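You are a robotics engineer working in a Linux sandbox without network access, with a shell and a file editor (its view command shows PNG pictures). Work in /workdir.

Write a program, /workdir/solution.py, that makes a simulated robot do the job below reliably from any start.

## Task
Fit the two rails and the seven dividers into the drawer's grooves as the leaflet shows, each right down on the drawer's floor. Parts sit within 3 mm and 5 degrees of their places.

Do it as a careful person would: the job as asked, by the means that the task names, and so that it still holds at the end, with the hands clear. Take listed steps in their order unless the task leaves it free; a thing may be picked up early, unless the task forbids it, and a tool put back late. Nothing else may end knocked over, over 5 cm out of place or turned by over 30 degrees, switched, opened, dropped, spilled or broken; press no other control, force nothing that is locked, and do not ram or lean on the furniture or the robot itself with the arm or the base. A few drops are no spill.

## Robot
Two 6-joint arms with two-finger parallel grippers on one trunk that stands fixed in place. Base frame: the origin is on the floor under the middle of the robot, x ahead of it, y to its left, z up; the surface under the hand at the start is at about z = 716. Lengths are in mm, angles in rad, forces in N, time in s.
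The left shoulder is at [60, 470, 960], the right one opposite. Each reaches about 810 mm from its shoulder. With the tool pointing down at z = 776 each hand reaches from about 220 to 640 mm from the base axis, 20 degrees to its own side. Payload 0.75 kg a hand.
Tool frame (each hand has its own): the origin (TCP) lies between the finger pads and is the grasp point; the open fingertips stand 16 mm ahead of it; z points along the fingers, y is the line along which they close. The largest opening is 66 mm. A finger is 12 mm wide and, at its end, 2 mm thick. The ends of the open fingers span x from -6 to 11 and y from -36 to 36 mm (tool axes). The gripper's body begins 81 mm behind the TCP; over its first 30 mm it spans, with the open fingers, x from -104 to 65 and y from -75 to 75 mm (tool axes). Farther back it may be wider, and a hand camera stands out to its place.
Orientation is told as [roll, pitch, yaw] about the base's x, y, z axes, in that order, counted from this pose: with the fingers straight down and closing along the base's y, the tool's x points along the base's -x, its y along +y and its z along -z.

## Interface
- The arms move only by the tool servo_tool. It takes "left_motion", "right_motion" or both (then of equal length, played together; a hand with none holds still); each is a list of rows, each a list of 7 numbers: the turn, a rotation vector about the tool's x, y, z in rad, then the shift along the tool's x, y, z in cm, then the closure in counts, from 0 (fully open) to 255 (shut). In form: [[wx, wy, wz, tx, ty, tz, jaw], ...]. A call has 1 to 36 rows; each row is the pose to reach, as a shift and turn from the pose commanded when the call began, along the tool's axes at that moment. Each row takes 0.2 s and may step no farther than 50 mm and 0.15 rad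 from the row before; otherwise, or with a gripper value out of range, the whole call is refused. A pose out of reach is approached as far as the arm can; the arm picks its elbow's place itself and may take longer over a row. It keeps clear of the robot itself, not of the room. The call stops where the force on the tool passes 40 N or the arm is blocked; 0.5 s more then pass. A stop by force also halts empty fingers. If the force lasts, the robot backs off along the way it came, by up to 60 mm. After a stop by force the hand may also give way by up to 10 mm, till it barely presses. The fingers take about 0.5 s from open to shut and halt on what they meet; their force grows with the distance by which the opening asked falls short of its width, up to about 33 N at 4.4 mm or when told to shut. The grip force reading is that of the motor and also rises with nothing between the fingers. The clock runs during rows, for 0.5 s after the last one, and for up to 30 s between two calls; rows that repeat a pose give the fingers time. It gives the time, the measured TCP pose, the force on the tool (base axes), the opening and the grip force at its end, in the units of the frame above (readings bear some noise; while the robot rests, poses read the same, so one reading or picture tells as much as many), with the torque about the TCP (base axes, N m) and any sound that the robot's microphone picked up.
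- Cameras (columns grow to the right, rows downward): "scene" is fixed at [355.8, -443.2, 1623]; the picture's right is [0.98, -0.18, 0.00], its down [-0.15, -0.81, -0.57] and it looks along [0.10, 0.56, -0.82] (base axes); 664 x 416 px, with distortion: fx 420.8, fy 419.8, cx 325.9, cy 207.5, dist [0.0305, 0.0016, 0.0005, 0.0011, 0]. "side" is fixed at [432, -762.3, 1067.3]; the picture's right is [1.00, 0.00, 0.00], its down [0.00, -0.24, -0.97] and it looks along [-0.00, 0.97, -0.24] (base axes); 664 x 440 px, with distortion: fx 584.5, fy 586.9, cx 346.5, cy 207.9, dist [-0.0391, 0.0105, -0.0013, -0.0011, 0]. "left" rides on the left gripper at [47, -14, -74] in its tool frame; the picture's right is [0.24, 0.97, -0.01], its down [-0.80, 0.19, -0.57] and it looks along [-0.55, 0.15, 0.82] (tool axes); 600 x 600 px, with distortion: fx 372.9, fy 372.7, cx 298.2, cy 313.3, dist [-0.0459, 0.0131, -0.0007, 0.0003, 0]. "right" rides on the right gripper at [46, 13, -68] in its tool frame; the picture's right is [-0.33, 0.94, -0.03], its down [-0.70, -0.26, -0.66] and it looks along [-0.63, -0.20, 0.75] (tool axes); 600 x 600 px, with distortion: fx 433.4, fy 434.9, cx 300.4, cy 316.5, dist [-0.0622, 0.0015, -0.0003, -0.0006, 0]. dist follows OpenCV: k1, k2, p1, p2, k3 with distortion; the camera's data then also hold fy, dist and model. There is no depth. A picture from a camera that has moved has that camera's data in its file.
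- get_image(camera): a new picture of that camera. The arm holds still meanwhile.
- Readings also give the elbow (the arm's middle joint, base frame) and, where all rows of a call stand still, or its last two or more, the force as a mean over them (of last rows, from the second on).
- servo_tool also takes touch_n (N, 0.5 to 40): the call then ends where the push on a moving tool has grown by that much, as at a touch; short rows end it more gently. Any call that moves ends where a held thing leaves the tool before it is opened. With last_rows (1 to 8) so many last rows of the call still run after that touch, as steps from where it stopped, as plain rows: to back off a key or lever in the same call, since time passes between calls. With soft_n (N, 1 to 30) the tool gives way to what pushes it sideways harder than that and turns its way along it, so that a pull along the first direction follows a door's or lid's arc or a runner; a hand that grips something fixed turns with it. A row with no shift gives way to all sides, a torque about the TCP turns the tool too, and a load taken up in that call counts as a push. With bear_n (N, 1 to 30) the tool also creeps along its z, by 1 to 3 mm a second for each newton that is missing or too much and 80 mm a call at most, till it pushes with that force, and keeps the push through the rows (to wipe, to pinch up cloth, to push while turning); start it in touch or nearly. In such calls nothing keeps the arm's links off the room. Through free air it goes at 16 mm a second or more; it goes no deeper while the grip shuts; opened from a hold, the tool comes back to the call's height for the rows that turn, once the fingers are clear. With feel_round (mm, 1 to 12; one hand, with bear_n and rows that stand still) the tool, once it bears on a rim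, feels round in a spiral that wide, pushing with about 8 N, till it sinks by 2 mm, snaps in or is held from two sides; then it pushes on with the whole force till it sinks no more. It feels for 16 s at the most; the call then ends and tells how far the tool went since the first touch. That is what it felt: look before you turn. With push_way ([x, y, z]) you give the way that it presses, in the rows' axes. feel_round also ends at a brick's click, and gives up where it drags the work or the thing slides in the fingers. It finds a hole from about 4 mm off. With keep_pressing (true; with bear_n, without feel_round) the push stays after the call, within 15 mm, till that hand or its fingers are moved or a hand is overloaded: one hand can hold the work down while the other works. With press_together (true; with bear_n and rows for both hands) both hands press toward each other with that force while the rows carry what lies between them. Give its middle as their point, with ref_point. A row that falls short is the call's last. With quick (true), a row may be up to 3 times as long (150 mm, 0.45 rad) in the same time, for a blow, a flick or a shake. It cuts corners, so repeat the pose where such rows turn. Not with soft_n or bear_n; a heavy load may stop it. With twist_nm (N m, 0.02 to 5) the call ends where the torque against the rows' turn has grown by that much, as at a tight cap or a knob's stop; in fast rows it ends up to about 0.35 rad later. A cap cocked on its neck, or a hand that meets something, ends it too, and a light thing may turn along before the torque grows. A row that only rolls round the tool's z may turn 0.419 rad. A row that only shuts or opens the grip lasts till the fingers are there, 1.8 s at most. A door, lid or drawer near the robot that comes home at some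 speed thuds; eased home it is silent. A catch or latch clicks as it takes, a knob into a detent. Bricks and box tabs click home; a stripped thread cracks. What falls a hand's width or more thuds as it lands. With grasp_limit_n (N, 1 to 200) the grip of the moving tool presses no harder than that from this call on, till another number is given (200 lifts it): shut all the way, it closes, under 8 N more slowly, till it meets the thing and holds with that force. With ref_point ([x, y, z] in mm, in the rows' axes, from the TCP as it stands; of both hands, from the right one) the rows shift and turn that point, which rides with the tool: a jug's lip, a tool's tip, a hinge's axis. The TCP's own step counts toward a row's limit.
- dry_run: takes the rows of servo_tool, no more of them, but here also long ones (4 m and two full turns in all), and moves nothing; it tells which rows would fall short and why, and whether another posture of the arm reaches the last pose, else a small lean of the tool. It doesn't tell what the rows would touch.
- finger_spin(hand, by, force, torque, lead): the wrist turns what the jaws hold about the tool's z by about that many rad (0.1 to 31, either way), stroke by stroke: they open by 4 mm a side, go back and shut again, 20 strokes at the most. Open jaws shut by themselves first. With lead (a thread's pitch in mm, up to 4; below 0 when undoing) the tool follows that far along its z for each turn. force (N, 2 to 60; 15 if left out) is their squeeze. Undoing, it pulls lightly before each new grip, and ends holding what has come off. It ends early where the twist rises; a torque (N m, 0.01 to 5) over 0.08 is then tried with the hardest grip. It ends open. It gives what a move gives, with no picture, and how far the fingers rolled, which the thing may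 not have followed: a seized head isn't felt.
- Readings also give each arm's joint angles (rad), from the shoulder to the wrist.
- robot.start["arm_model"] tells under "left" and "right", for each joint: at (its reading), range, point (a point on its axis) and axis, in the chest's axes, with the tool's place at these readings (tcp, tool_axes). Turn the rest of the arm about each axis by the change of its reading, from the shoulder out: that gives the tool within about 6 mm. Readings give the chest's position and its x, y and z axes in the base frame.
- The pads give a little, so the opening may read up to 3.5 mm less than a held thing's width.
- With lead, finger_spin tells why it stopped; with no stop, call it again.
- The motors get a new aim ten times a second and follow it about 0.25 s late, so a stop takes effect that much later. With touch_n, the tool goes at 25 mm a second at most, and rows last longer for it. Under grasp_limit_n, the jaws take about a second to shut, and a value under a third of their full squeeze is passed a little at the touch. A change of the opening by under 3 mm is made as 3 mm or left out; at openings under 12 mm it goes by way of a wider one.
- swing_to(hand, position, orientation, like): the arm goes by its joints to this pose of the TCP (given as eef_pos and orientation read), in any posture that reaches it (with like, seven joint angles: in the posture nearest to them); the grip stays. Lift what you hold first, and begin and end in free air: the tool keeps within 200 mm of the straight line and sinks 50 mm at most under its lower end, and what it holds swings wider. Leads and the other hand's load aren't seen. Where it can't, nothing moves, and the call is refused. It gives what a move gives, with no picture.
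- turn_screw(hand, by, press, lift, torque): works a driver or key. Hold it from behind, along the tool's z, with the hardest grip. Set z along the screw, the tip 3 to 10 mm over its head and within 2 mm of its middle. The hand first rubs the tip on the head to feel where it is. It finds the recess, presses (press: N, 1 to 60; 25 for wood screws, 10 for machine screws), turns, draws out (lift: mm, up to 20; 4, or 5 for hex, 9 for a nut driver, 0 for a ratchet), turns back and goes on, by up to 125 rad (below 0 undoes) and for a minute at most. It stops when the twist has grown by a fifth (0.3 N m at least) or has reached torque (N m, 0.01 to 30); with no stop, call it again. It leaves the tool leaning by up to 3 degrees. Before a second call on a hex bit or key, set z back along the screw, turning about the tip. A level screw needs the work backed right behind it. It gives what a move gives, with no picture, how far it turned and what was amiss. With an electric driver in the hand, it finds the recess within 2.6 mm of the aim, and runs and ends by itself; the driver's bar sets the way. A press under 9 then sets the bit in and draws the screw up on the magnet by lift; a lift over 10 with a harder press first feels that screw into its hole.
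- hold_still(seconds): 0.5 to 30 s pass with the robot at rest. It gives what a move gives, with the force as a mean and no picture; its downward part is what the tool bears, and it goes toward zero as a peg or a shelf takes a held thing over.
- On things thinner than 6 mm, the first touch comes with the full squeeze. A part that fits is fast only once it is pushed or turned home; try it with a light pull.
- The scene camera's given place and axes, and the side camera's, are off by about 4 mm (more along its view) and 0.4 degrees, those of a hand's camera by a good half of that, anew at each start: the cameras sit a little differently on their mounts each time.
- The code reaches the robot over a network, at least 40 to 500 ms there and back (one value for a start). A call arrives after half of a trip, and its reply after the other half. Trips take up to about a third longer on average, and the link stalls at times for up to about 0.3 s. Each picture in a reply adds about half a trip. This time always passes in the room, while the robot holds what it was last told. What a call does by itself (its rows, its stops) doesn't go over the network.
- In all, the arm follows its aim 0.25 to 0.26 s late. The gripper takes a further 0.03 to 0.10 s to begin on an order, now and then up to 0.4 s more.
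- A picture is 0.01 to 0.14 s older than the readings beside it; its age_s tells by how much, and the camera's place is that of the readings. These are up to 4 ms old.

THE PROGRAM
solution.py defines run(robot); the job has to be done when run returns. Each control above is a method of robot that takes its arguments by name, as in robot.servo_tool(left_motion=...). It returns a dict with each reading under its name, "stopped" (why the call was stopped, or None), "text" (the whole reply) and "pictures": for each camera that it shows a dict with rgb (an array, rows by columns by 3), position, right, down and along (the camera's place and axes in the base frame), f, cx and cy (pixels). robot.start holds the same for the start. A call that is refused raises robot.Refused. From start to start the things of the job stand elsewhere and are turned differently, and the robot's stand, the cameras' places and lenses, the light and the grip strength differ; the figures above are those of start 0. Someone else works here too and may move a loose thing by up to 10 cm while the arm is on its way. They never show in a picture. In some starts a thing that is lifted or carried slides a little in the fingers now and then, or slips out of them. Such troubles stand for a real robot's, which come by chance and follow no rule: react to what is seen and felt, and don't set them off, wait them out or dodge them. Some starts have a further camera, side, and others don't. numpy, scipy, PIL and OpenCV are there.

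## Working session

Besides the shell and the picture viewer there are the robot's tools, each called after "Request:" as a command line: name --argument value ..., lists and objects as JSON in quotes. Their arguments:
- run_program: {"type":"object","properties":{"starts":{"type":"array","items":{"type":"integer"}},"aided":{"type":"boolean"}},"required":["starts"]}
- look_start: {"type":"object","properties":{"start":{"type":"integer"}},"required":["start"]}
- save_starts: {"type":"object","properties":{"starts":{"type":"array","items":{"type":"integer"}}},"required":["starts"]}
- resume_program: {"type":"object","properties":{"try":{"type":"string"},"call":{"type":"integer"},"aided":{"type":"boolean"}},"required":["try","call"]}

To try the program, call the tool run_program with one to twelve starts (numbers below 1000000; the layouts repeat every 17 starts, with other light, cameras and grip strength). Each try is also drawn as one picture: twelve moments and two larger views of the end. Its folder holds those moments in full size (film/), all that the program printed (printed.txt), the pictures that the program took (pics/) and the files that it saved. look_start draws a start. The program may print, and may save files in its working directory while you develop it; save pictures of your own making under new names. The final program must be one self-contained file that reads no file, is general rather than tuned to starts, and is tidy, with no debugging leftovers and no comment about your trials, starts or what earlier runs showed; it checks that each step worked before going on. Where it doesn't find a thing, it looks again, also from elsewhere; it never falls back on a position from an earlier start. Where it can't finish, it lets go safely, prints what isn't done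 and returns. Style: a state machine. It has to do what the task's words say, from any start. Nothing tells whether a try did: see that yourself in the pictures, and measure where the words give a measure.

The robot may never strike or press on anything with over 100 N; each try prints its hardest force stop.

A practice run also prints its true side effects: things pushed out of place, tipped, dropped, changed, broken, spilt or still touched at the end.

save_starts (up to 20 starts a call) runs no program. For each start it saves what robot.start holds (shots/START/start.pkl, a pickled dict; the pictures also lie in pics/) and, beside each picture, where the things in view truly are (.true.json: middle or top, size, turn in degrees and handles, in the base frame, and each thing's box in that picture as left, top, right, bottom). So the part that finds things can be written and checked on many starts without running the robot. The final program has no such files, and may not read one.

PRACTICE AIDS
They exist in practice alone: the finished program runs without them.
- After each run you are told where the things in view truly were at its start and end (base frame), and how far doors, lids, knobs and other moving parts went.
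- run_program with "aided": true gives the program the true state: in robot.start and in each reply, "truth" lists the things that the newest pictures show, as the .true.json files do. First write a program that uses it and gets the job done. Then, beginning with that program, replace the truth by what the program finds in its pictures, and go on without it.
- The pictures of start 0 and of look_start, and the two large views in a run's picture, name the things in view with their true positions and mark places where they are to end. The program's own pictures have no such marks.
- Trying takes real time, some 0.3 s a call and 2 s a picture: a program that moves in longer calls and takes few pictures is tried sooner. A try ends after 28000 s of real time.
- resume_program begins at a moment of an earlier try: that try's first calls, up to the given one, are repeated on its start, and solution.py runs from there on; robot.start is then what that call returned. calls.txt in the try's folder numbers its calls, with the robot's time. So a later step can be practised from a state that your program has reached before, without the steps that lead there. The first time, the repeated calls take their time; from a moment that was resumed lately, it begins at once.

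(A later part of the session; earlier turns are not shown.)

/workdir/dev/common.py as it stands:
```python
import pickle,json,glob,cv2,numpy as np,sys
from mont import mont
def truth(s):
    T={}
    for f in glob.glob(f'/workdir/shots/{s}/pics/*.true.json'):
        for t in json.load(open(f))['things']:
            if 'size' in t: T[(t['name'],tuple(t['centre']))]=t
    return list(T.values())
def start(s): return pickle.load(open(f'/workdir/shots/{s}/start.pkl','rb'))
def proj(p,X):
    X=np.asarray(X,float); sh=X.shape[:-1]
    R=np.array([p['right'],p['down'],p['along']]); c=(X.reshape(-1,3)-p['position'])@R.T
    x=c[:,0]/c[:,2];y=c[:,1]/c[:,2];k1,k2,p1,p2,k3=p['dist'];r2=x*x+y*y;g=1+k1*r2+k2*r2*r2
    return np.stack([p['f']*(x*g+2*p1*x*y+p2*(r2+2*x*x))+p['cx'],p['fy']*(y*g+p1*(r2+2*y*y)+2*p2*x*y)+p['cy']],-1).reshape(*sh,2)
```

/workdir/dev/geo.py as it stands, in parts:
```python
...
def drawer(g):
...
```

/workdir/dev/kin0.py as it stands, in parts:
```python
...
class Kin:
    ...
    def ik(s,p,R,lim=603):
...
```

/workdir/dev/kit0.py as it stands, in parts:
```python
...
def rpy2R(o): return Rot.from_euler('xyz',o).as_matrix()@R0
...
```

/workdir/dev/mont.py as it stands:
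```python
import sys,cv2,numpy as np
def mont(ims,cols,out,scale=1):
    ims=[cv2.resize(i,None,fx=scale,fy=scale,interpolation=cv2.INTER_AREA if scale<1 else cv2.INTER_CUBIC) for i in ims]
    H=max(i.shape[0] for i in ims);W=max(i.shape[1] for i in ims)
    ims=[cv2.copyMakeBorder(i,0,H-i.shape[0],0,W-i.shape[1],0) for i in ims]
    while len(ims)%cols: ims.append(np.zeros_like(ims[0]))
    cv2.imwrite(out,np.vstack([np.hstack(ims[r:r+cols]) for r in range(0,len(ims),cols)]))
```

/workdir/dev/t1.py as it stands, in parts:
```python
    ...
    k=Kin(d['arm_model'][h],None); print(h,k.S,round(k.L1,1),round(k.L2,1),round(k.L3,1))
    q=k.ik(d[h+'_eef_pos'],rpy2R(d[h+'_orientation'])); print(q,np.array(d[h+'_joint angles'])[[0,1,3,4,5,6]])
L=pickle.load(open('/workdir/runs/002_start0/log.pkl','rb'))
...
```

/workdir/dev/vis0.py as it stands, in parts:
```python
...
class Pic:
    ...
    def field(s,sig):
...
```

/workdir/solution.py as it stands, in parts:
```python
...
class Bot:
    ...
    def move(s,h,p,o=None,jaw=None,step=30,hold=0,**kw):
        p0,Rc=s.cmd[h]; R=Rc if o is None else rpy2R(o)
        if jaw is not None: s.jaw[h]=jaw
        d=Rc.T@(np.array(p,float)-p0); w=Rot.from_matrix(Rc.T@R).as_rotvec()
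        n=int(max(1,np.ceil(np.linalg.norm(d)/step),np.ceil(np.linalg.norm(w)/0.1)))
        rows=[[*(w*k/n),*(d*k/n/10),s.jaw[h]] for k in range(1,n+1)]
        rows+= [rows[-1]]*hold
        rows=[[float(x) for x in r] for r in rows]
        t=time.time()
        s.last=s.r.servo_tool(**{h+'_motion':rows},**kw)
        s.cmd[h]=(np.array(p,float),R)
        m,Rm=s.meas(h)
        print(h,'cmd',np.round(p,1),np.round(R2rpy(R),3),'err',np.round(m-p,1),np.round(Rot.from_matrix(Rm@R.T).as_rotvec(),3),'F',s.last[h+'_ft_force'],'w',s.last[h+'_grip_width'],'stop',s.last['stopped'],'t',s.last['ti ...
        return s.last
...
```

View /workdir/view/a.png

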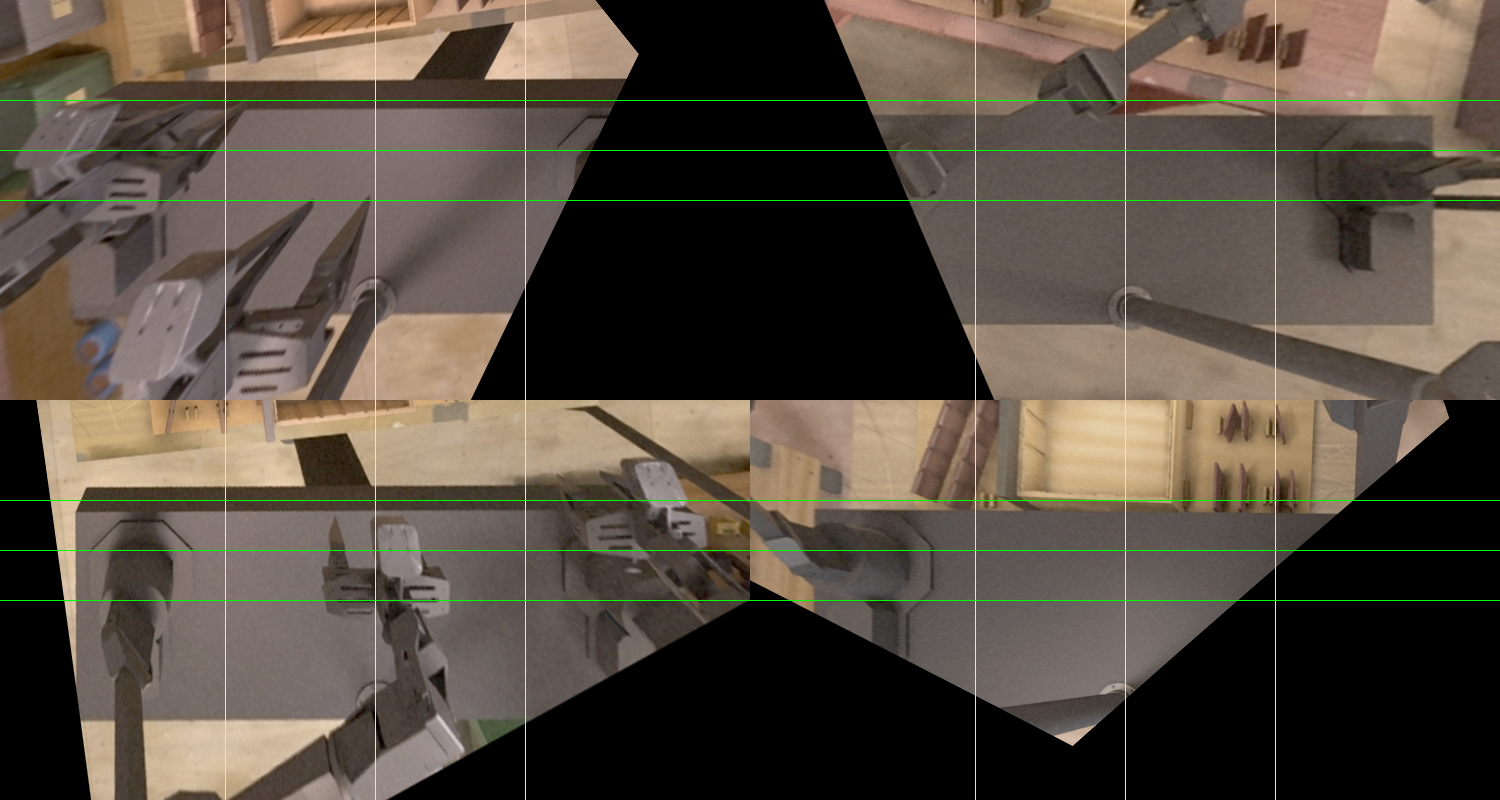

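```bash
cd /workdir && ./py -c "
from common import *
from kin0 import *
from kit0 import *
np.set_printoptions(precision=1,suppress=True,linewidth=170)
H=pickle.load(open('runs/004_start9/hyst.pkl','rb')); k=Kin(start(9)['arm_model']['left'],None)
C=np.array([h[0] for h in H]); 
Q=np.array([k.ik(h[1]['left_eef_pos'],rpy2R(h[1]['left_orientation'])) for h in H])
print(C[0],Q[0])
if abs(C[0]).max()>10: C=np.array([k.ik(c[:3],rpy2R(c[3:])) for c in C])
for j in range(6):
    print(j,' '.join(f'{(c-C[0,j])*1e3:.0f}:{(q-C[0,j])*1e3:.0f}' for c,q in zip(C[:,j],Q[:,j])))
"
```

```text
[-0.7 -1.1  1.5 -0.   1.2 -0.7] [-0.7 -1.1  1.5 -0.   1.2 -0.7]
0 0:-0 4:4 8:9 12:14 16:19 20:22 24:25 28:31 32:32 36:36 40:44 36:44 32:43 28:36 24:32 20:29 16:23 12:22 8:17 4:13 0:6 -4:4 -8:3 -12:-5 -16:-5 -20:-10 -24:-14 -28:-17 -32:-22 -36:-24 -40:-29 -36:-29 -32:-30 -28:-28 -24:-22 -20:-17 -16:-14 -12:-12 -8:-7 -4:-1 0:2 4:5 8:8 12:15 16:16 20:22 20:22 20:22 21:22 22:22 23:24 24:27 25:27 26:27 60:62 60:61 0:6 0:6 30:33 30:33
1 0:-9 4:-3 8:-0 12:7 16:9 20:9 24:14 28:19 32:25 36:30 40:30 36:30 32:32 28:31 24:32 20:31 16:29 12:27 8:26 4:17 0:17 -4:11 -8:9 -12:-1 -16:-1 -20:-6 -24:-6 -28:-15 -32:-16 -36:-23 -40:-25 -36:-25 -32:-26 -28:-26 -24:-25 -20:-25 -16:-23 -12:-18 -8:-15 -4:-14 0:-7 4:-4 8:-1 12:3 16:9 20:14 20:14 20:14 21:15 22:15 23:15 24:17 25:18 26:18 60:54 60:55 0:18 0:17 30:19 30:19
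2 0:-2 -4:-5 -8:-7 -12:-13 -16:-14 -20:-13 -24:-17 -28:-22 -32:-29 -36:-33 -40:-35 -36:-35 -32:-37 -28:-34 -24:-28 -20:-28 -16:-25 -12:-23 -8:-25 -4:-13 0:-14 4:-10 8:-10 12:1 16:2 20:9 24:9 28:18 32:19 36:25 40:27 36:27 32:29 28:28 24:27 20:26 16:22 12:18 8:11 4:11 0:4 -4:-0 -8:-3 -12:-4 -16:-10 -20:-16 -20:-16 -20:-16 -21:-18 -22:-19 -23:-19 -24:-21 -25:-21 -26:-21 -60:-56 -60:-58 0:-10 0:-8 -30:-16 -30:-16
3 0:-7 4:-4 8:-3 12:-0 16:2 20:7 24:9 28:11 32:23 36:26 40:26 36:26 32:26 28:23 24:14 20:15 16:14 12:7 8:7 4:1 0:1 -4:-5 -8:-14 -12:-19 -16:-21 -20:-25 -24:-27 -28:-31 -32:-38 -36:-43 -40:-44 -36:-44 -32:-36 -28:-36 -24:-32 -20:-32 -16:-25 -12:-22 -8:-20 -4:-21 -0:-13 4:-8 8:-3 12:-4 16:9 20:11 20:11 20:11 21:11 22:11 23:11 24:10 25:14 26:14 60:48 60:51 0:-7 0:-9 30:20 30:20
4 0:8 4:10 8:11 12:18 16:21 20:18 24:23 28:29 32:36 36:37 40:38 36:38 32:34 28:29 24:24 20:22 16:19 12:14 8:16 4:3 0:4 -4:0 -8:1 -12:-9 -16:-8 -20:-19 -24:-20 -28:-28 -32:-27 -36:-35 -40:-35 -36:-35 -32:-35 -28:-32 -24:-21 -20:-20 -16:-19 -12:-13 -8:-4 -4:-5 0:-1 4:2 8:10 12:10 16:17 20:23 20:23 20:23 21:24 22:25 23:25 24:26 25:25 26:25 60:56 60:56 0:-0 0:-2 30:23 30:23
5 0:14 4:14 8:15 12:16 16:20 20:28 24:31 28:32 32:36 36:40 40:45 36:47 32:46 28:42 24:36 20:34 16:28 12:22 8:18 4:18 0:12 -4:4 -8:5 -12:-1 -16:-1 -20:-4 -24:-6 -28:-14 -32:-17 -36:-18 -40:-21 -36:-21 -32:-21 -28:-21 -24:-21 -20:-14 -16:-15 -12:-8 -8:-4 -4:2 0:9 4:10 8:13 12:18 16:18 20:22 20:22 20:22 21:22 22:22 23:24 24:27 25:32 26:32 60:61 60:60 0:15 0:15 30:35 30:35
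```

```bash
cd /workdir && mkdir -p src
cat > src/1_base.py <<'E'
"""Fits two grooved rails and seven dividers into the grooves of a drawer.

One Kalman filter holds the places of the drawer and the parts together with the errors of the arms
and cameras; it is fed by matching edge models to the pictures. One arm sets each part in while the
other watches. A part that no single arm can both fetch and fit is stood on the robot's deck and
taken up anew. The job itself is the state machine in class Job.

Lengths are in mm, angles in rad. A pose is a 4 x 4 matrix; a twist is a shift and a rotation vector.
"""
import itertools
from collections import Counter, namedtuple
from functools import cached_property, lru_cache

import cv2
import numpy as np
from scipy.spatial import cKDTree
from scipy.spatial.transform import Rotation

# The kit at its nominal size; its true scale is measured. The drawer's frame has its origin on the
# board under the drawer's middle, y toward the drawer's front and x across it, away from the robot.
# A part's frame has its origin in the part's middle, x along it and z up.
HALF_WIDTH, HALF_LENGTH = 123.95, 148.44        # to the bottoms of the walls' grooves
WALL, WALL_TOP, FLOOR = 7.8, 67.9, 9.85
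BOARD = (163.5, 433.2, 13.5)                    # half width, half length, thickness
PITCH, GROOVE, RAIL_GROOVE = 48.18, 6.5, 12.0
CHAMFER, CHAMFER_DROP = 2.0, 1.7
RAIL_X, RAIL_CORE = (-24.07, 41.44), 2.5
HEIGHT = 48.0
SIZES = {"rail": (294.5, 11.5, HEIGHT), "long": (95.0, 6.0, HEIGHT),
         "short": (58.6, 6.0, HEIGHT), "medium": (78.0, 6.0, HEIGHT)}

# The leaflet's steps: kind of part, lane (from the robot's side) and groove (from the drawer's front).
LEAFLET = (("rail", 1, None), ("rail", 0, None), ("long", 0, 2), ("long", 0, 5), ("short", 1, 1),
           ("short", 1, 3), ("short", 1, 5), ("medium", 2, 2), ("medium", 2, 4))

TABLE_ABOUT = 716.0
DECK_TOP, DECK_FRONT = 833.0, 175.0             # the robot's own platform between its arms
OPEN = 65.9

RANDOM = np.random.default_rng(0)


class Dropped(Exception):
    """The part has left the fingers."""


class Hindered(Exception):
    """A motion cannot be made."""


# ------------------------------------------------------------------------------------------ poses

def pose(shift=(0, 0, 0), turn=(0, 0, 0)):
    result = np.eye(4)
    result[:3, :3] = cv2.Rodrigues(np.array(turn, float))[0]
    result[:3, 3] = shift
    return result


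def pose_from_axes(position, axes):
    left, _, right = np.linalg.svd(np.transpose(axes))
    result = pose(position)
    result[:3, :3] = left @ right
    return result


def inverse(place):
    result = np.eye(4)
    result[:3, :3] = place[:3, :3].T
    result[:3, 3] = -place[:3, 3] @ place[:3, :3]
    return result


def apply(place, points):
    return np.asarray(points) @ place[:3, :3].T + place[:3, 3]


def raised(place, height):
    return pose((0, 0, height)) @ place


def twist(place):
    return np.r_[place[:3, 3], Rotation.from_matrix(place[:3, :3]).as_rotvec()]


def twisted(place, by):
    return place @ pose(by[:3], by[3:])


def adjoint(place):
    result = np.zeros((6, 6))
    result[:3, :3] = result[3:, 3:] = place[:3, :3]
    result[:3, 3:] = np.cross(place[:3, 3], place[:3, :3].T).T
    return result


def unit(vectors):
    return vectors / (np.linalg.norm(vectors, axis=-1, keepdims=True) + 1e-12)


HALF_TURNS = (pose(), pose(turn=(0, 0, np.pi)))


# ----------------------------------------------------------------------------------------- shapes

def corners(low, high):
    return np.array(list(itertools.product(*zip(low, high))), float)


def lattice(block, spacing):
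    """Points all over the surface of a block that is given by its eight corners."""
    block = block.reshape(2, 2, 2, 3)
    shares = []
    for axis in range(3):
        length = np.linalg.norm(np.diff(block, axis=axis), axis=-1).max()
        share = np.linspace(0, 1, int(np.ceil(length / spacing)) + 1)
        shares.append(np.c_[1 - share, share])
    points = np.einsum("ai,bj,ck,ijkx->abcx", *shares, block)
    outside = np.ones(points.shape[:3], bool)
    outside[1:-1, 1:-1, 1:-1] = False
    return points[outside]


def screened(eye, points, boxes):
    """For each point, whether a box lies between it and the eye; all in the boxes' frame."""
    rays = (points - eye).astype(np.float32)
    rays[np.abs(rays) < 1e-6] = 1e-6
    low, high = (boxes[:, 0] + 0.03 - eye).astype(np.float32), (boxes[:, 1] - 0.03 - eye).astype(np.float32)
    enter, leave = np.float32(0), np.float32(1)
    for axis in range(3):
        a, b = low[:, axis] / rays[:, axis, None], high[:, axis] / rays[:, axis, None]
        enter, leave = np.maximum(enter, np.minimum(a, b)), np.minimum(leave, np.maximum(a, b))
    return (enter < leave).any(1)


class Shape:
    """Edges to match, solids that hide edges, and the coarser boxes that an arm must keep off."""

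    def __init__(self):
        self.edges, self.solids, self.bulk = np.empty((0, 2, 3)), np.empty((0, 2, 3)), np.empty((0, 2, 3))

    def add_line(self, *points):
        self.edges = np.r_[self.edges, list(zip(points, points[1:]))]

    def add_solid(self, a, b):
        self.solids = np.r_[self.solids, [np.sort([a, b], axis=0)]]

    def add_bulk(self, a, b):
        self.bulk = np.r_[self.bulk, [np.sort([a, b], axis=0)]]

    def add_frame(self, low, high):
        for a, b in itertools.combinations(np.unique(corners(low, high), axis=0), 2):
            if np.count_nonzero(a - b) == 1:
                self.add_line(a, b)

    def add_block(self, low, high):
        self.add_frame(low, high)
        self.add_solid(low, high)
        self.add_bulk(low, high)

    def add_grooved_face(self, axis, root, face, half, grooves, width, foot, top):
        """The chamfered lands between upright grooves, standing out from root to face along an axis."""
        def point(depth, along, z):
            return (along, depth, z) if axis else (depth, along, z)

        crest, shoulder = face + np.sign(root - face) * CHAMFER, top - CHAMFER_DROP
        ends = [-half] + [groove + side * width / 2 for groove in grooves for side in (-1, 1)] + [half]
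        for a, b in zip(ends[::2], ends[1::2]):
            self.add_frame(point(face, a, foot), point(face, b, shoulder))
            self.add_line(point(crest, a + CHAMFER, top), point(crest, b - CHAMFER, top))
            for end, inset in ((a, a + CHAMFER), (b, b - CHAMFER)):
                self.add_line(point(root, end, foot), point(root, end, shoulder), point(face, end, shoulder),
                              point(crest, inset, top), point(root, inset, top))
            self.add_solid(point(root, a, foot), point(face, b, shoulder))
            self.add_solid(point(root, a + CHAMFER, shoulder - 1), point(crest, b - CHAMFER, top))


def drawer_shape():
    shape = Shape()
    width, length = HALF_WIDTH + WALL, HALF_LENGTH + WALL
    side_face, end_face, lead_in = HALF_WIDTH - 3.55, HALF_LENGTH - 4.05, 2.2
    shape.add_frame((-width, -length, 0), (width, length, WALL_TOP))
    shape.add_frame((-HALF_WIDTH, -HALF_LENGTH - lead_in, WALL_TOP), (HALF_WIDTH, HALF_LENGTH + lead_in, WALL_TOP))
    shape.add_solid((-width, -length, 0), (width, length, FLOOR))
    shape.add_bulk((-width, -length, 0), (width, length, FLOOR))
    shape.add_block((-143.9, length, 0), (143.9, length + 18, 96.3))
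    shape.add_bulk((-16, length, 32), (16, length + 46, 64))
    shape.add_block(np.negative(BOARD), (*BOARD[:2], 0))
    for side in (-1, 1):
        shape.add_solid((side * HALF_WIDTH, -length, 0), (side * width, length, WALL_TOP))
        shape.add_solid((-width, side * HALF_LENGTH, 0), (width, side * length, WALL_TOP - lead_in))
        shape.add_solid((-width, side * (HALF_LENGTH + lead_in), 0), (width, side * length, WALL_TOP))
        shape.add_bulk((side * side_face, -length, 0), (side * width, length, WALL_TOP))
        shape.add_bulk((-width, side * end_face, 0), (width, side * length, WALL_TOP))
        shape.add_grooved_face(0, side * HALF_WIDTH, side * side_face, HALF_LENGTH,
                               PITCH * np.arange(-2, 3), GROOVE, FLOOR, WALL_TOP)
        shape.add_grooved_face(1, side * HALF_LENGTH, side * end_face, HALF_WIDTH,
                               RAIL_X, RAIL_GROOVE, FLOOR, WALL_TOP)
    return shape


def part_shape(kind):
    shape = Shape()
    half = np.array(SIZES[kind]) / 2
    if kind != "rail":
        shape.add_block(-half, half)
        return shape
    length, face, top = half
    grooves = PITCH * np.arange(-2, 3)
    shape.add_solid((-length, -RAIL_CORE, -top), (length, RAIL_CORE, top))
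    shape.add_bulk(-half, half)
    for side in (-1, 1):
        shape.add_grooved_face(1, side * RAIL_CORE, side * face, length, grooves, GROOVE, -top, top)
        shape.add_line((side * length, -RAIL_CORE, top), (side * length, RAIL_CORE, top))
        shape.add_line((side * length, -face, -top), (side * length, face, -top))
        for groove in grooves:
            shape.add_line((groove - GROOVE / 2, side * RAIL_CORE, top), (groove + GROOVE / 2, side * RAIL_CORE, top))
    return shape


SHAPES = {kind: part_shape(kind) for kind in SIZES}


# --------------------------------------------------------------------------------------- estimate

class Belief:
    """An extended Kalman filter. Its members keep their own means and own a span of the state each."""

    SIZE = 128

    def __init__(self):
        self.covariance = np.zeros((self.SIZE, self.SIZE))
        self.members = []

    def enrol(self, member, spread):
        first = self.members[-1].span.stop if self.members else 0
        member.span = slice(first, first + len(spread))
        self.members.append(member)
        self.loosen(member, spread)

    def loosen(self, member, spread, keep=1.0):
        """Scales the member's errors by keep and adds new ones to them."""
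        keep = np.broadcast_to(keep, len(spread))
        self.covariance[member.span] *= keep[:, None]
        self.covariance[:, member.span] *= keep
        self.covariance[member.span, member.span] += np.diag(np.square(spread))

    def fuse(self, predict, fit):
        """Takes in a fitted pose; predict gives the expected pose and its derivative by the state."""
        done = np.zeros(self.SIZE)
        for _ in range(3):
            expected, slope = predict()
            cross = self.covariance @ slope.T
            gain = cross @ np.linalg.inv(np.eye(6) + fit.information @ slope @ cross)
            step = gain @ (fit.information @ (twist(inverse(expected) @ fit.view) + slope @ done) + fit.pull)
            for member in self.members:
                member.correct((step - done)[member.span])
            done = step
        self.covariance -= gain @ fit.information @ cross.T
        self.covariance = (self.covariance + self.covariance.T) / 2


class Scale:
    """The kit's true size over its nominal one."""

    def __init__(self, belief):
        self.value = 1.0
        belief.enrol(self, [0.03])

    def correct(self, step):
        self.value *= np.exp(step[0])


class Frame:
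    """An uncertain pose on a parent: another frame, an arm's tool, or None for the robot's base."""

    def __init__(self, belief):
        self.belief, self.parent, self.local = belief, None, pose()
        belief.enrol(self, np.zeros(6))

    def put(self, parent, local, spread):
        self.parent, self.local = parent, local
        self.belief.loosen(self, spread, keep=0.0)

    def loosen(self, spread):
        self.belief.loosen(self, spread)

    def correct(self, step):
        self.local = twisted(self.local, step)

    @property
    def place(self):
        return self.parent.place @ self.local if self.parent else self.local

    def slope(self):
        """The derivative of the frame's twist in the base frame by the state."""
        result = self.parent.slope() if self.parent else np.zeros((6, Belief.SIZE))
        result[:, self.span] = adjoint(self.place)
        return result


class Body(Frame):
    def __init__(self, belief, kind, shape):
        super().__init__(belief)
        self.kind, self.shape, self.known = kind, shape, False


E
cat > src/2_vision.py <<'E'
# ----------------------------------------------------------------------------------------- vision
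# A view is a body's pose in a camera's frame, in units of the kit's scale.

Outline = namedtuple("Outline", "points ways edge step")
Fit = namedtuple("Fit", "view information pull support count merit")


def stated_place(data):
    return pose_from_axes(data["position"], [data["right"], data["down"], data["along"]])


class Camera(Frame):
    def __init__(self, belief, name, data, arm=None):
        super().__init__(belief)
        self.name = name
        self.size = np.array(data["rgb"].shape[1::-1])
        self.focal = np.float32([data["f"], data.get("fy", data["f"])])
        self.centre = np.float32([data["cx"], data["cy"]])
        self.distortion = np.float32(data.get("dist", np.zeros(5)))
        self.mount = inverse(arm.start_place) @ stated_place(data) if arm else stated_place(data)
        self.put(arm, self.mount, (2.5, 2.5, 3, .005, .005, .005) if arm else (4, 4, 7, .007, .007, .007))

    def project(self, points):
        depth = np.maximum(points[..., 2], 1e-2)
        x, y = points[..., 0] / depth, points[..., 1] / depth
        k1, k2, p1, p2, _ = self.distortion
        square = np.minimum(x * x + y * y, 2.5)
        gain = 1 + square * (k1 + k2 * square) + 2 * (p1 * y.clip(-2, 2) + p2 * x.clip(-2, 2))
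        return np.stack([x * gain + p2 * square, y * gain + p1 * square], -1) * self.focal + self.centre

    def rays(self, pixels):
        plain = (pixels - self.centre) / self.focal
        return np.c_[cv2.undistortPoints(plain[:, None], np.eye(3), self.distortion)[:, 0], np.ones(len(pixels))]

    def shows(self, points, hidden):
        pixels = self.project(points)
        inside = (points[:, 2] > 10) & (pixels > 3).all(1) & (pixels < self.size - 4).all(1)
        column, row = pixels[inside].astype(int).T
        inside[inside] = ~hidden[row, column]
        return inside

    def covered_by(self, clouds):
        """The pixels that convex clouds of points, given in the base frame, cover."""
        mask = np.zeros(self.size[::-1], np.uint8)
        into_camera = inverse(self.place)
        for cloud in clouds:
            points = apply(into_camera, cloud)
            points = points[points[:, 2] > 5]
            if len(points) > 2:
                cv2.fillConvexPoly(mask, cv2.convexHull(self.project(points).astype(np.int32)), 1)
        return cv2.dilate(mask, np.ones((5, 5), np.uint8)) > 0


class Picture:
    """The edge points of a picture, and the matching of shapes to them."""

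    BINS = 12

    def __init__(self, camera, rgb, hidden):
        self.camera, self.rgb, self.hidden, self.place = camera, rgb, hidden, camera.place
        smooth = cv2.GaussianBlur(rgb.astype(np.float32), (0, 0), 0.9)
        dx, dy = cv2.Scharr(smooth, -1, 1, 0) / 32, cv2.Scharr(smooth, -1, 0, 1) / 32
        xx, yy, xy = (dx * dx).sum(2), (dy * dy).sum(2), (dx * dy).sum(2)
        total, cos2, sin2 = (cv2.GaussianBlur(term, (0, 0), 1.3) for term in (xx + yy, xx - yy, 2 * xy))
        angle = np.arctan2(sin2, cos2) / 2
        nx, ny = np.cos(angle), np.sin(angle)
        steep = np.sqrt(np.maximum(xx * nx * nx + yy * ny * ny + 2 * xy * nx * ny, 0))
        y, x = np.indices(steep.shape, np.float32)
        far_back, back, ahead, far_ahead = (cv2.remap(steep, x + k * nx, y + k * ny, cv2.INTER_LINEAR)
                                            for k in (-3, -1, 1, 3))
        sharp, grain = steep - np.minimum(far_back, far_ahead), np.median(steep)
        crest = (steep > ahead) & (steep >= back) & (np.hypot(cos2, sin2) > 0.7 * total) & ~hidden
        crest &= sharp > np.maximum(0.35 * steep, max(2.2 * grain, 1.2))
        crest[:3] = crest[-3:] = crest[:, :3] = crest[:, -3:] = False
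        offset = 0.5 * (back - ahead)[crest] / (back - 2 * steep + ahead)[crest]
        self.normals = np.c_[nx[crest], ny[crest]].astype(float)
        self.pixels = np.c_[x[crest], y[crest]] + self.normals * offset[:, None]
        self.strength = sharp[crest] / (sharp[crest] + max(4 * grain, 3.0))

    @cached_property
    def distances(self):
        """Quarter pixels to the nearest edge point of each direction; for all, and for strong ones."""
        angle = np.arctan2(self.normals[:, 1], self.normals[:, 0])
        column, row = np.rint(self.pixels).astype(int).T
        result = np.empty((self.BINS, *self.hidden.shape, 2), np.uint8)
        for way, (level, least) in itertools.product(range(self.BINS), enumerate((0, 0.65))):
            chosen = (np.abs(np.sin(angle - way * np.pi / self.BINS)) < 0.25) & (self.strength > least)
            blank = np.ones(self.hidden.shape, np.uint8)
            blank[row[chosen], column[chosen]] = 0
            result[way, ..., level] = np.minimum(cv2.distanceTransform(blank, cv2.DIST_L2, 3), 63) * 4
        result[:, [0, -1]] = result[:, :, [0, -1]] = 255
        return result

    def outline(self, shape, view, screens=(), spacing=2.0):
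        """Points along the shape's edges that would show; screens are pairs of a view and its boxes."""
        starts, spans = shape.edges[:, 0], shape.edges[:, 1] - shape.edges[:, 0]
        middles = apply(view, starts + spans / 2)
        across = np.linalg.norm(np.cross(unit(middles), spans @ view[:3, :3].T), axis=1)
        seen_length = across * self.camera.focal[0] / np.maximum(np.linalg.norm(middles, axis=1), 60)
        counts = np.where(seen_length > 3, np.rint(seen_length / spacing), 0).astype(int)
        edge = np.repeat(np.arange(len(counts)), counts)
        share = (np.arange(len(edge)) - (np.cumsum(counts) - counts)[edge] + 0.5) / counts[edge]
        points = starts[edge] + spans[edge] * share[:, None]
        placed = apply(view, points)
        shown = self.camera.shows(placed, self.hidden)
        for screen_view, boxes in ((view, shape.solids), *screens):
            back = inverse(screen_view)
            shown[shown] = ~screened(back[:3, 3], apply(back, placed[shown]), boxes)
        edge = edge[shown]
        return Outline(points[shown], unit(spans)[edge], edge, np.linalg.norm(spans[edge], axis=1) / counts[edge])

    def trace(self, outline, view):
        """The outline's pixels and normals, and how a twist of the body moves each along its normal."""
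        placed = apply(view, outline.points)
        pixels = self.camera.project(placed)
        flow = (self.camera.project(placed[:, None] + 0.01 * view[:3, :3].T) - pixels[:, None]) / 0.01
        normals = unit(np.einsum("ni,nij->nj", outline.ways, flow))[:, ::-1] * (-1, 1)
        by_shift = np.einsum("nij,nj->ni", flow, normals)
        return pixels, normals, np.c_[by_shift, np.cross(outline.points, by_shift)]

    def support(self, outline, view, twists, blur):
        """For each twist of the view and each point of the outline: how near an edge lies, 0 to 1."""
        normals = self.trace(outline, view)[1]
        way = np.rint(np.arctan2(normals[:, 1], normals[:, 0]) / np.pi * self.BINS).astype(int) % self.BINS
        turns = (view[:3, :3] @ Rotation.from_rotvec(twists[:, 3:]).as_matrix()).astype(np.float32)
        shifts = apply(view, twists[:, None, :3]).astype(np.float32)
        pixels = self.camera.project(outline.points.astype(np.float32) @ turns.transpose(0, 2, 1) + shifts)
        pixels = np.rint(pixels).clip(0, self.camera.size - 1).astype(int)
        nearness = np.exp(-0.5 * (np.arange(256, dtype=np.float32) / (4 * blur)) ** 2) / 2
        found = nearness[self.distances[way, pixels[..., 1], pixels[..., 0]]]
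        return found[..., 0] + found[..., 1]

    def search(self, outline, view, prior):
        """A few distinct twists within the prior that lay the outline on edges, found coarse to fine."""
        few = RANDOM.permutation(len(outline.points))[:250]
        outline = Outline(*(field[few] for field in outline))
        slopes = self.trace(outline, view)[2]
        metric, firmness = slopes.T @ slopes / len(slopes), np.linalg.inv(prior)
        spread = np.sqrt(np.trace(metric @ prior))
        seeds, scatter, blur = np.zeros((1, 6)), 1.5 * prior, np.clip(spread / 2.5, 1.2, 14)
        while spread > 0.8 and blur > 0.8:
            steps = RANDOM.normal(size=(int(np.clip(200 * spread, 400, 3000)), 6)) @ np.linalg.cholesky(scatter).T
            trials = np.r_[seeds, np.resize(seeds, steps.shape) + steps]
            merit = self.support(outline, view, trials, blur).mean(1) - 0.003 * (trials @ firmness * trials).sum(1)
            trials, seeds = trials[np.argsort(-merit)[:150]], []
            while len(trials) and len(seeds) < 6:
                seeds.append(trials[0])
                apart = trials - trials[0]
                trials = trials[(apart @ metric * apart).sum(1) > (blur + 1) ** 2]
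            seeds, scatter, blur = np.array(seeds), np.linalg.inv(4 * metric / blur ** 2 + 2 * firmness), 0.7 * blur
        return seeds[:3]

    def pair_up(self, pixels, normals, radius):
        """Edge points near traced ones: their indices, those of their partners, and the gaps."""
        def keys(spots, ways):
            return np.c_[spots, reach * 1.5 * (ways[:, 0] ** 2 - ways[:, 1] ** 2), reach * 3 * ways.prod(1)]

        reach = radius + 2.5
        near = np.flatnonzero(((self.pixels > pixels.min(0) - reach) & (self.pixels < pixels.max(0) + reach)).all(1))
        partners = cKDTree(keys(pixels, normals)).query(keys(self.pixels[near], self.normals[near]), k=4,
                                                        distance_upper_bound=1.1 * reach)[1]
        near, partners = near[partners[:, 0] < len(pixels)], partners[partners[:, 0] < len(pixels)]
        partners = np.where(partners < len(pixels), partners, partners[:, :1])
        gaps = ((self.pixels[near, None] - pixels[partners]) * normals[partners]).sum(2)
        best = np.arange(len(near)), np.abs(gaps).argmin(1)
        partners, gaps = partners[best], gaps[best]
        good = (np.abs(gaps) < radius) & (np.abs((self.normals[near] * normals[partners]).sum(1)) > 0.965)
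        return near[good], partners[good], gaps[good]

    def refine(self, outline, view, offset, prior):
        """Draws the outline onto the edge points by least squares. Errors along one edge are shared."""
        firmness = np.linalg.inv(prior)
        depth = np.linalg.norm(apply(view, outline.points), axis=1)
        shared = 0.15 ** 2 + (0.1 * self.camera.focal[0] / depth) ** 2
        for radius in (3.0, 2.0, 1.5, 1.5, 1.5):
            fitted = twisted(view, offset)
            pixels, normals, slopes = self.trace(outline, fitted)
            found, partners, gaps = self.pair_up(pixels, normals, radius)
            weights, edge = self.strength[found] * (1 - (gaps / radius) ** 2) ** 2, outline.edge[partners]
            weights = weights / (0.5 ** 2 + shared[partners] * 2 * np.bincount(outline.edge)[edge])
            information = slopes[partners].T * weights @ slopes[partners]
            pull = slopes[partners].T @ (weights * gaps)
            offset = offset + np.linalg.solve(information + firmness, pull - firmness @ offset)
        support = self.support(outline, view, offset[None], 1.2).mean()
        return Fit(fitted, information, pull, support, len(depth), support - 0.003 * offset @ firmness @ offset)

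    def match(self, shape, view, prior, screens=()):
        """The best fit of the shape about the given view, or None where too little of it would show."""
        prior = prior + np.diag([1e-4] * 3 + [1e-9] * 3)
        outline = self.outline(shape, view, screens)
        if len(outline.points) < 20:
            return None
        fits = []
        for offset in self.search(outline, view, prior):
            if offset.any():
                outline = self.outline(shape, twisted(view, offset), screens)
            if len(outline.points) >= 20:
                fits.append(self.refine(outline, view, offset, prior))
        return max(fits, key=lambda fit: fit.merit, default=None)

    def cast(self, plane):
        """The edge points cast onto a plane's z = 0: rows of x, y and the stroke that each stands for."""
        eye = inverse(plane) @ self.place
        rays = [self.camera.rays(self.pixels + k * self.normals[:, ::-1] * (-1, 1)) @ eye[:3, :3].T for k in (0, 1)]
        down = unit(rays[0])[:, 2] < -0.3
        here, there = (eye[:2, 3] - ray[down, :2] * eye[2, 3] / ray[down, 2:] for ray in rays)
        return np.c_[here, there - here]


def rectangles(pictures, plane, reach, size, cell, yaws):
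    """Poses in the plane, best first, at which the pictures show the sides of a rectangle."""
    strokes = np.concatenate([picture.cast(plane) for picture in pictures])
    reach = reach + size[0] / 2
    strokes = strokes[np.hypot(*strokes[:, :2].T) < reach - cell]
    angles, lengths = np.arctan2(strokes[:, 3], strokes[:, 2]), np.hypot(*strokes[:, 2:].T)
    cells, halves = int(2 * reach / cell) + 1, np.rint(np.array(size) / (2 * cell)).astype(int)
    peaks = []
    for yaw in yaws:
        turn = pose(turn=(0, 0, yaw))
        index = np.rint((strokes[:, :2] @ turn[:2, :2] + reach) / cell).astype(int)
        score = np.zeros((cells, cells), np.float32)
        for along, across in ((0, 1), (1, 0)):
            chosen = np.abs(np.sin(angles - yaw - along * np.pi / 2)) < 0.15
            ink = np.bincount(index[chosen, across] * cells + index[chosen, along], lengths[chosen] / cell, cells ** 2)
            ink = cv2.GaussianBlur(ink.reshape(cells, cells).astype(np.float32), (3, 3), 0)
            side = np.sqrt(np.abs(cv2.boxFilter(np.minimum(ink, len(pictures) / 2), -1,
                                                (2 * int(halves[along]) + 1, 1), normalize=False)))
            both = np.roll(side, halves[across], 0) + np.roll(side, -halves[across], 0)
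            score += both if along else both.T
        tops = np.argwhere((score == cv2.dilate(score, np.ones((9, 9), np.uint8))) & (score > 0.4 * score.max()))
        peaks += [(score[i, j], i, j, turn) for i, j in tops]
    kept = []
    for _, i, j, turn in sorted(peaks, key=lambda peak: -peak[0]):
        place = turn @ pose((i * cell - reach, j * cell - reach, 0))
        if all((np.abs(apply(back, place[:3, 3])[:2]) > (8 * cell, 5 * cell)).any() or abs(back[1, :3] @ place[:3, 0]) > 0.4
               for back in kept):
            kept.append(inverse(place))
            yield plane @ place


E
cat > src/3_arm.py <<'E'
# ------------------------------------------------------------------------------------------- arms

Obstacles = namedtuple("Obstacles", "turns shifts halves margins")


def obstacles_from(items):
    """Packs triples of a pose, boxes in its frame and the margin to keep from them."""
    backs, halves, margins = [], [], []
    for place, boxes, margin in items:
        for low, high in np.asarray(boxes, float):
            backs.append(inverse(place @ pose((low + high) / 2)))
            halves.append((high - low) / 2)
            margins.append(margin)
    backs = np.float32(backs)
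    return Obstacles(backs[:, :3, :3], backs[:, :3, 3:], np.float32(halves)[..., None], np.float32(margins)[:, None])


def gaps_to(obstacles, points):
    """Each point's distance from the nearest obstacle, less that obstacle's margin."""
    beyond = np.maximum(np.abs(obstacles.turns @ np.float32(points.T) + obstacles.shifts) - obstacles.halves, 0)
    return (np.sqrt((beyond * beyond).sum(1)) - obstacles.margins).min(0)


@lru_cache(maxsize=None)
def finger_clouds(opening):
    """The fingers as convex clouds of points in the tool's frame."""
    sections = ((16, -3.5, 8.5, 2), (-14, -11, 16, 11), (-44, -19, 24, 20), (-81, -26, 28, 22))
    clouds = []
    for side, pair in itertools.product((-1, 1), zip(sections, sections[1:])):
        block = [(x, side * (opening / 2 + y), z) for z, back, front, thick in pair
                 for x in (back, front) for y in (0, thick)]
        clouds.append(lattice(np.array(block), 6 if pair[0][0] > 0 else 12))
    return clouds


class Arm:
    """An arm's geometry, the errors of its readings, and its motion.

    Its joints are waist, shoulder, elbow, forearm roll, wrist bend and wrist roll. The true angles
    differ from those read by an offset, a sag under the arm's weight and a play that comes and goes.
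    """

    AXES = (2, 1, 1, 0, 1, 0)
    FLANGE = pose(turn=(0, np.pi / 2, 0))
    LOWEST, HIGHEST = np.array([-2.4, -2.2, 0.36, -2.7, 0.3, -2.85]), np.array([2.4, 0.3, 2.5, 2.7, 2.02, 2.85])
    PLAY = np.array([1.0, 1.0, 1.2, 2.0, 1.5, 2.5]) * 1e-3
    FINGERTIP = np.array([2.5, 0, 16])

    def __init__(self, robot, side, belief):
        self.robot, self.side, self.belief = robot, side, belief
        model = robot.start["arm_model"][side]
        pivots = np.array([*model["point"], model["tcp"]])[[1, 3, 5, 7]] + np.round(robot.start["chest position"])
        upper, fore, self.hand_length = np.linalg.norm(np.diff(pivots, axis=0), axis=1)
        self.shoulder, self.lengths = pivots[0], (upper, fore)
        self.start_place = pose_from_axes(pivots[3], model["tool_axes"])
        self.errors = np.zeros((3, 6))
        belief.enrol(self, np.r_[.025, .02, .02, .05, .05, .05, 0, .002, .002, .008, .008, .008, self.PLAY])
        self.camera = Camera(belief, side, robot.start["pictures"][side], self)
        self.read = self.solve(self.start_place)
        self.opening, self.closure, self.held, self.aim = robot.start[side + "_grip_width"], 0.0, None, None
        lens = self.camera.mount[:3, 3]
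        self.links = ((1, [[(0, -45, -35), (upper + 30, 45, 85)]], 50),
                      (2, [[(0, -40, -30), (fore + 20, 40, 30)]], 40),
                      (6, [[(-24, -75, -112), (24, 75, -81)], [(-32, -40, -200), (32, 40, -112)],
                           [(-106, -30, -150), (-24, 30, -84)], [(-135, -30, -175), (-60, 30, -111)],
                           [lens - (16, 16, 26), lens + (22, 16, 6)]], 18))
        self.link_clouds = [(link, lattice(corners(*box), spacing))
                            for link, boxes, spacing in self.links for box in boxes]
        # How far each joint's aim must lead it: by its load, by friction against its heading, and a rest.
        self.heading = np.zeros(6)
        self.lead = np.c_[np.zeros(6), [.004, .009, .008, .004, .0015, .004], np.zeros(6)]
        self.lead_covariance = np.tile(np.diag([.002, .003, .003]) ** 2, (6, 1, 1))

    # geometry

    def frames(self, joints):
        """The poses of the six links and of the tool."""
        offsets = (0, 0, *self.lengths, 0, 0)
        result = [pose(self.shoulder)]
        for angle, axis, offset in zip(joints, self.AXES, offsets):
            result.append(result[-1] @ pose((offset, 0, 0), [angle * (k == axis) for k in range(3)]))
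        return np.array([*result[1:], result[-1] @ pose((self.hand_length, 0, 0)) @ self.FLANGE])

    def tool(self, joints):
        return self.frames(joints)[6]

    def solve(self, place):
        upper, fore = self.lengths
        x, y, z = wrist = place[:3, 3] - self.hand_length * place[:3, 2] - self.shoulder
        elbow = np.arccos(np.clip((wrist @ wrist - upper ** 2 - fore ** 2) / (2 * upper * fore), -1, 1))
        waist = np.arctan2(y, x)
        lift = -np.arctan2(z, np.hypot(x, y)) - np.arctan2(fore * np.sin(elbow), upper + fore * np.cos(elbow))
        rest = pose(turn=(0, -lift - elbow, 0)) @ pose(turn=(0, 0, -waist)) @ place @ self.FLANGE.T
        return np.array([waist, lift, elbow, np.arctan2(rest[1, 0], -rest[2, 0]),
                         np.arccos(np.clip(rest[0, 0], -1, 1)), np.arctan2(rest[0, 1], rest[0, 2])])

    def reach(self, place, slack=0.0):
        """The true joint angles for a pose of the tool, or None where it is beyond the arm."""
        joints = self.solve(place)
        read = joints - self.errors[0]
        return joints if (read > self.LOWEST - slack).all() and (read < self.HIGHEST + slack).all() else None

    def loads(self, joints):
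        """The torques of the arm's own weight, in N m."""
        frames = self.frames(joints)
        result = np.zeros(6)
        for weight, link, centre in ((7.8, 1, (200, 0, 0)), (7.3, 2, (180, 0, 0)), (8.8, 6, (-12, 0, -120))):
            for joint, axis in enumerate(self.AXES[:link + 1]):
                lever = apply(frames[link], centre) - frames[joint, :3, 3]
                result[joint] += weight * (lever[0] * frames[joint, 1, axis] - lever[1] * frames[joint, 0, axis])
        return result / 1000

    def clouds(self, joints, opening):
        """The fingers and the other links as two lists of convex clouds of points in the base frame."""
        frames = self.frames(joints)
        return ([apply(frames[6], cloud) for cloud in finger_clouds(round(opening))],
                [apply(frames[link], cloud) for link, cloud in self.link_clouds])

    def boxes(self, joints):
        """The arm as pairs of a pose and boxes in its frame."""
        frames = self.frames(joints)
        fingers = [(cloud.min(0), cloud.max(0)) for cloud in finger_clouds(round(self.opening))]
        return [(frames[6], np.array(fingers))] + [(frames[link], np.array(boxes)) for link, boxes, _ in self.links]

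    def clearance(self, joints, opening, obstacles, cargo=None):
        """The least room between the obstacles and the arm; cargo are further points on the tool."""
        fingers, links = self.clouds(joints, opening)
        if cargo is not None:
            fingers.append(apply(self.tool(joints), cargo))
        return min(gaps_to(obstacles, np.concatenate(fingers)).min() - 1.5,
                   gaps_to(obstacles, np.concatenate(links)).min() - 6)

    # estimate

    def error(self, joints):
        return self.errors[0] + self.errors[1] * self.loads(joints) + self.errors[2]

    @property
    def joints(self):
        return self.read + self.errors[0] + self.errors[1] * self.read_loads + self.errors[2]

    @cached_property
    def read_loads(self):
        return self.loads(self.read)

    @property
    def place(self):
        return self.tool(self.joints)

    def slope(self):
        frames = self.frames(self.joints)
        axes = frames[range(6), :3, self.AXES]
        by_joint = np.c_[np.cross(frames[:6, :3, 3], axes), axes].T
        result = np.zeros((6, Belief.SIZE))
        result[:, self.span] = np.c_[by_joint, by_joint * self.read_loads, by_joint]
        return result

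    def correct(self, step):
        self.errors += step.reshape(3, 6)

    def note_place(self, place):
        """Takes in a reading of the tool's pose. The farther the arm went, the more its play changed."""
        read = self.solve(place)
        keep = np.exp(-np.sqrt(np.abs(read - self.read).max() / 0.6))
        self.errors[2] *= keep
        self.belief.loosen(self, np.r_[np.zeros(12), self.PLAY * np.sqrt(1 - keep ** 2)], np.repeat([1, 1, keep], 6))
        self.read, self.read_loads = read, self.loads(read + self.errors[0])

    def stated(self, reply):
        turn = Rotation.from_euler("xyz", reply[self.side + "_orientation"]).as_rotvec()
        return pose(reply[self.side + "_eef_pos"], turn) @ pose(turn=(0, np.pi, 0))

    def note(self, reply):
        self.note_place(self.stated(reply))
        self.opening = reply[self.side + "_grip_width"]

    # motion

    def take_aim(self):
        """Rows count from the commanded pose; this makes it known, by commanding the present one."""
        reply = self.robot.hold_still(seconds=0.5)
        self.aim = self.stated(reply)
        try:
            reply = self.robot.swing_to(hand=self.side, position=reply[self.side + "_eef_pos"],
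                                        orientation=reply[self.side + "_orientation"],
                                        like=reply[self.side + "_joint angles"])
        except self.robot.Refused:
            log('swing refused')  #dbg
            self.lead_covariance[:, 2, 2] += 0.02 ** 2
        self.note(reply)

    def send(self, aims):
        """Plays the aims, one a row, at the present closure."""
        for first in range(0, len(aims), 36):
            batch, back = aims[first:first + 36], inverse(self.aim)
            steps = [twist(back @ aim) for aim in batch]
            rows = [np.r_[step[3:], step[:3] / 10, self.closure].tolist() for step in steps]
            try:
                reply = self.robot.servo_tool(**{self.side + "_motion": rows})
            except self.robot.Refused as refusal:
                raise Hindered(f"a motion was refused: {refusal}") from refusal
            self.note(reply)
            astray = np.linalg.norm(self.stated(reply)[:3, 3] - batch[-1][:3, 3]) > 45
            self.aim = None if reply["stopped"] or astray or "out of reach" in reply["text"] else batch[-1]
            if self.held and self.opening < 1.5:
                raise Dropped()
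            if self.aim is None:
                raise Hindered(f"the {self.side} arm was stopped: {reply['stopped']}")

    def lead_terms(self, read, share=1.0):
        return np.c_[self.loads(read), share * self.heading, np.ones(6)]

    def learn_lead(self, travel):
        terms = self.lead_terms(self.read)
        self.lead_covariance[:, 2, 2] += np.clip(0.3 * travel, 0.001, 0.003) ** 2
        cross = np.einsum("jab,jb->ja", self.lead_covariance, terms)
        gain = cross / ((cross * terms).sum(1) + 0.001 ** 2)[:, None]
        self.lead += gain * (self.solve(self.aim) - self.read - (self.lead * terms).sum(1))[:, None]
        self.lead_covariance -= gain[:, :, None] * cross[:, None]

    def drive(self, waypoints, pace, free=True):
        """Goes through true joint angles at pace mm a row; free tells that nothing is touched."""
        def aim_for(read, share=1.0):
            return self.tool(read + (self.lead * self.lead_terms(read, share)).sum(1))

        if self.aim is None:
            self.take_aim()
        origin = here = self.read
        aims = []
        for waypoint in waypoints:
            step = waypoint - self.error(waypoint) - here
            self.heading = np.where(np.abs(step) > 5e-4, np.sign(step), self.heading)
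            tools = [self.tool(here + share * step) for share in np.linspace(0, 1, 7)]
            moves = np.array([twist(inverse(a) @ b) for a, b in zip(tools, tools[1:])])
            extent = max(6 * np.linalg.norm(moves[:, :3], axis=1).max(),
                         6 * 330 * np.linalg.norm(moves[:, 3:], axis=1).max(), 250 * np.abs(step).max())
            count = int(np.ceil(extent / pace))
            aims = aims or [aim_for(here, 0.7)]
            aims += [aim_for(here + step * k / count) for k in range(1, count + 1)]
            here = here + step
        self.send(aims + aims[-1:])
        rec('drive', side=self.side, origin=origin, goal=here, aim=self.solve(self.aim), read=self.read, heading=self.heading, lead=self.lead.copy(), free=free, err=self.tool(self.read)[:3, 3] - self.tool(here)[:3, 3], n=len(aims))  #dbg
        if free:
            self.learn_lead(np.abs(here - origin).max())

    def glide(self, *places, pace=10.0, free=True):
        """Moves the tool along straight lines through the given poses."""
        waypoints, here = [], self.place
        for place in places:
            step = twist(inverse(here) @ place)
            count = int(np.linalg.norm(step * (1, 1, 1, 200, 200, 200)) / pace) + 1
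            waypoints += [self.reach(twisted(here, step * k / count), slack=0.15) for k in range(1, count + 1)]
            here = place
        if any(waypoint is None for waypoint in waypoints):
            raise Hindered(f"the {self.side} arm does not reach")
        self.drive(waypoints, 1.5 * pace, free)

    def settle(self, place, within):
        """Goes to a pose in free air, and corrects until the tool is that near."""
        for _ in range(5):
            self.glide(place)
            if np.linalg.norm(twist(inverse(self.place) @ place) * (1, 1, 1, 60, 60, 60)) < within:
                return

    def grip(self, opening):
        if self.aim is None:
            self.take_aim()
        self.closure = 255 * (1 - opening / OPEN)
        self.send([self.aim] * 3)


E
cat > dev/hook.py <<'E'


# ---- development recorder
import pickle as _pk, time as _tm, traceback as _tb
_REC = []; _CALLS = []; _LOG = []; _NOW = [0.0]
np.set_printoptions(precision=2, suppress=True, linewidth=200)
def log(*a):
    _LOG.append(f'[{len(_CALLS)} {_NOW[0]:.0f}s] ' + ' '.join(f'{x:.2f}' if isinstance(x, (float, np.floating)) else str(x) for x in a))
def rec(tag, **k): _REC.append((tag, len(_CALLS), k))
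def spy(*a, **k): pass
class _Tap:
    def __init__(s, r): s._r = r; s.start = r.start; s.Refused = r.Refused
    def __getattr__(s, n):
        def f(**k):
            try: o = getattr(s._r, n)(**k)
            except s._r.Refused as e:
                _CALLS.append((n, k, str(e))); log('REFUSED', n, e); raise
            c = dict(o); c['pictures'] = {m: dict(p, rgb=cv2.imencode('.png', p['rgb'])[1]) for m, p in (o.get('pictures') or {}).items()}
            _CALLS.append((n, k, c)); _NOW[0] = o.get('time', _NOW[0])
            odd = [l for l in o.get('text', '').split('\n') if l and not l.startswith(('time', 'left_', 'right_', 'chest', 'left joints', 'right joints'))]
            if n != 'get_image' and (odd or o.get('stopped')): log('TEXT', n, o.get('stopped'), odd)
            return o
        return f
_run = run
def run(robot):
    t = _tm.time()
    try: _run(_Tap(robot))
    except BaseException: log(_tb.format_exc()); print(_tb.format_exc()[-400:])
    log('real', _tm.time() - t, 'cpu', _tm.process_time())
    open('log.txt', 'w').write('\n'.join(_LOG) + '\n'); _pk.dump(_REC, open('rec.pkl', 'wb'))
    for c in _CALLS:
        if isinstance(c[2], dict):
            for p in c[2]['pictures'].values(): p['rgb'] = None
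    _pk.dump((robot.start, _CALLS), open('calls.pkl', 'wb'))
E
sed -i "s/dict(p, rgb=cv2.imencode('.png', p\['rgb'\])\[1\])/dict(p, rgb=None)/" dev/hook.py
cat > build <<'E'
#!/bin/bash
cd /workdir
if [ "$1" = final ]; then cat src/[0-9]_*.py | grep -v '#dbg' > solution.py; else cat src/[0-9]_*.py dev/hook.py > solution.py; fi
cat src/[0-9]_*.py dev/hook.py > dev/sol.py; ./py -m py_compile solution.py && wc -l solution.py
E
chmod +x build; head -12 runs/005_start9/calls.txt | cut -c1-150; ./py -c "
from common import *
L=pickle.load(open('runs/005_start9/log.pkl','rb')); a=L[0][2]['pictures']['left']['rgb']; b=cv2.imread('runs/005_start9/pics/003_left.png')[:,:,::-1]; print((a==b).all(), len(glob.glob('runs/005_start9/pics/*.png')), len(L), [k for k in L[0][2]]); print(sys.version, np.__version__, cv2.__version__)"
```

```text
1 2.1 s servo_tool
2 4.0 s servo_tool
3 4.3 s get_image
4 7.5 s servo_tool
5 7.8 s get_image
6 8.8 s servo_tool
7 9.1 s get_image
8 11.1 s servo_tool
9 11.3 s get_image
10 13.4 s servo_tool
11 13.6 s get_image
12 14.8 s servo_tool
True 68 64 ['stopped', 'text', 'taken', 'truth', 'pictures']
3.13.15 (main, Aug  5 2026, 12:25:43) [GCC 15.3.0] 2.3.5 4.12.0
```

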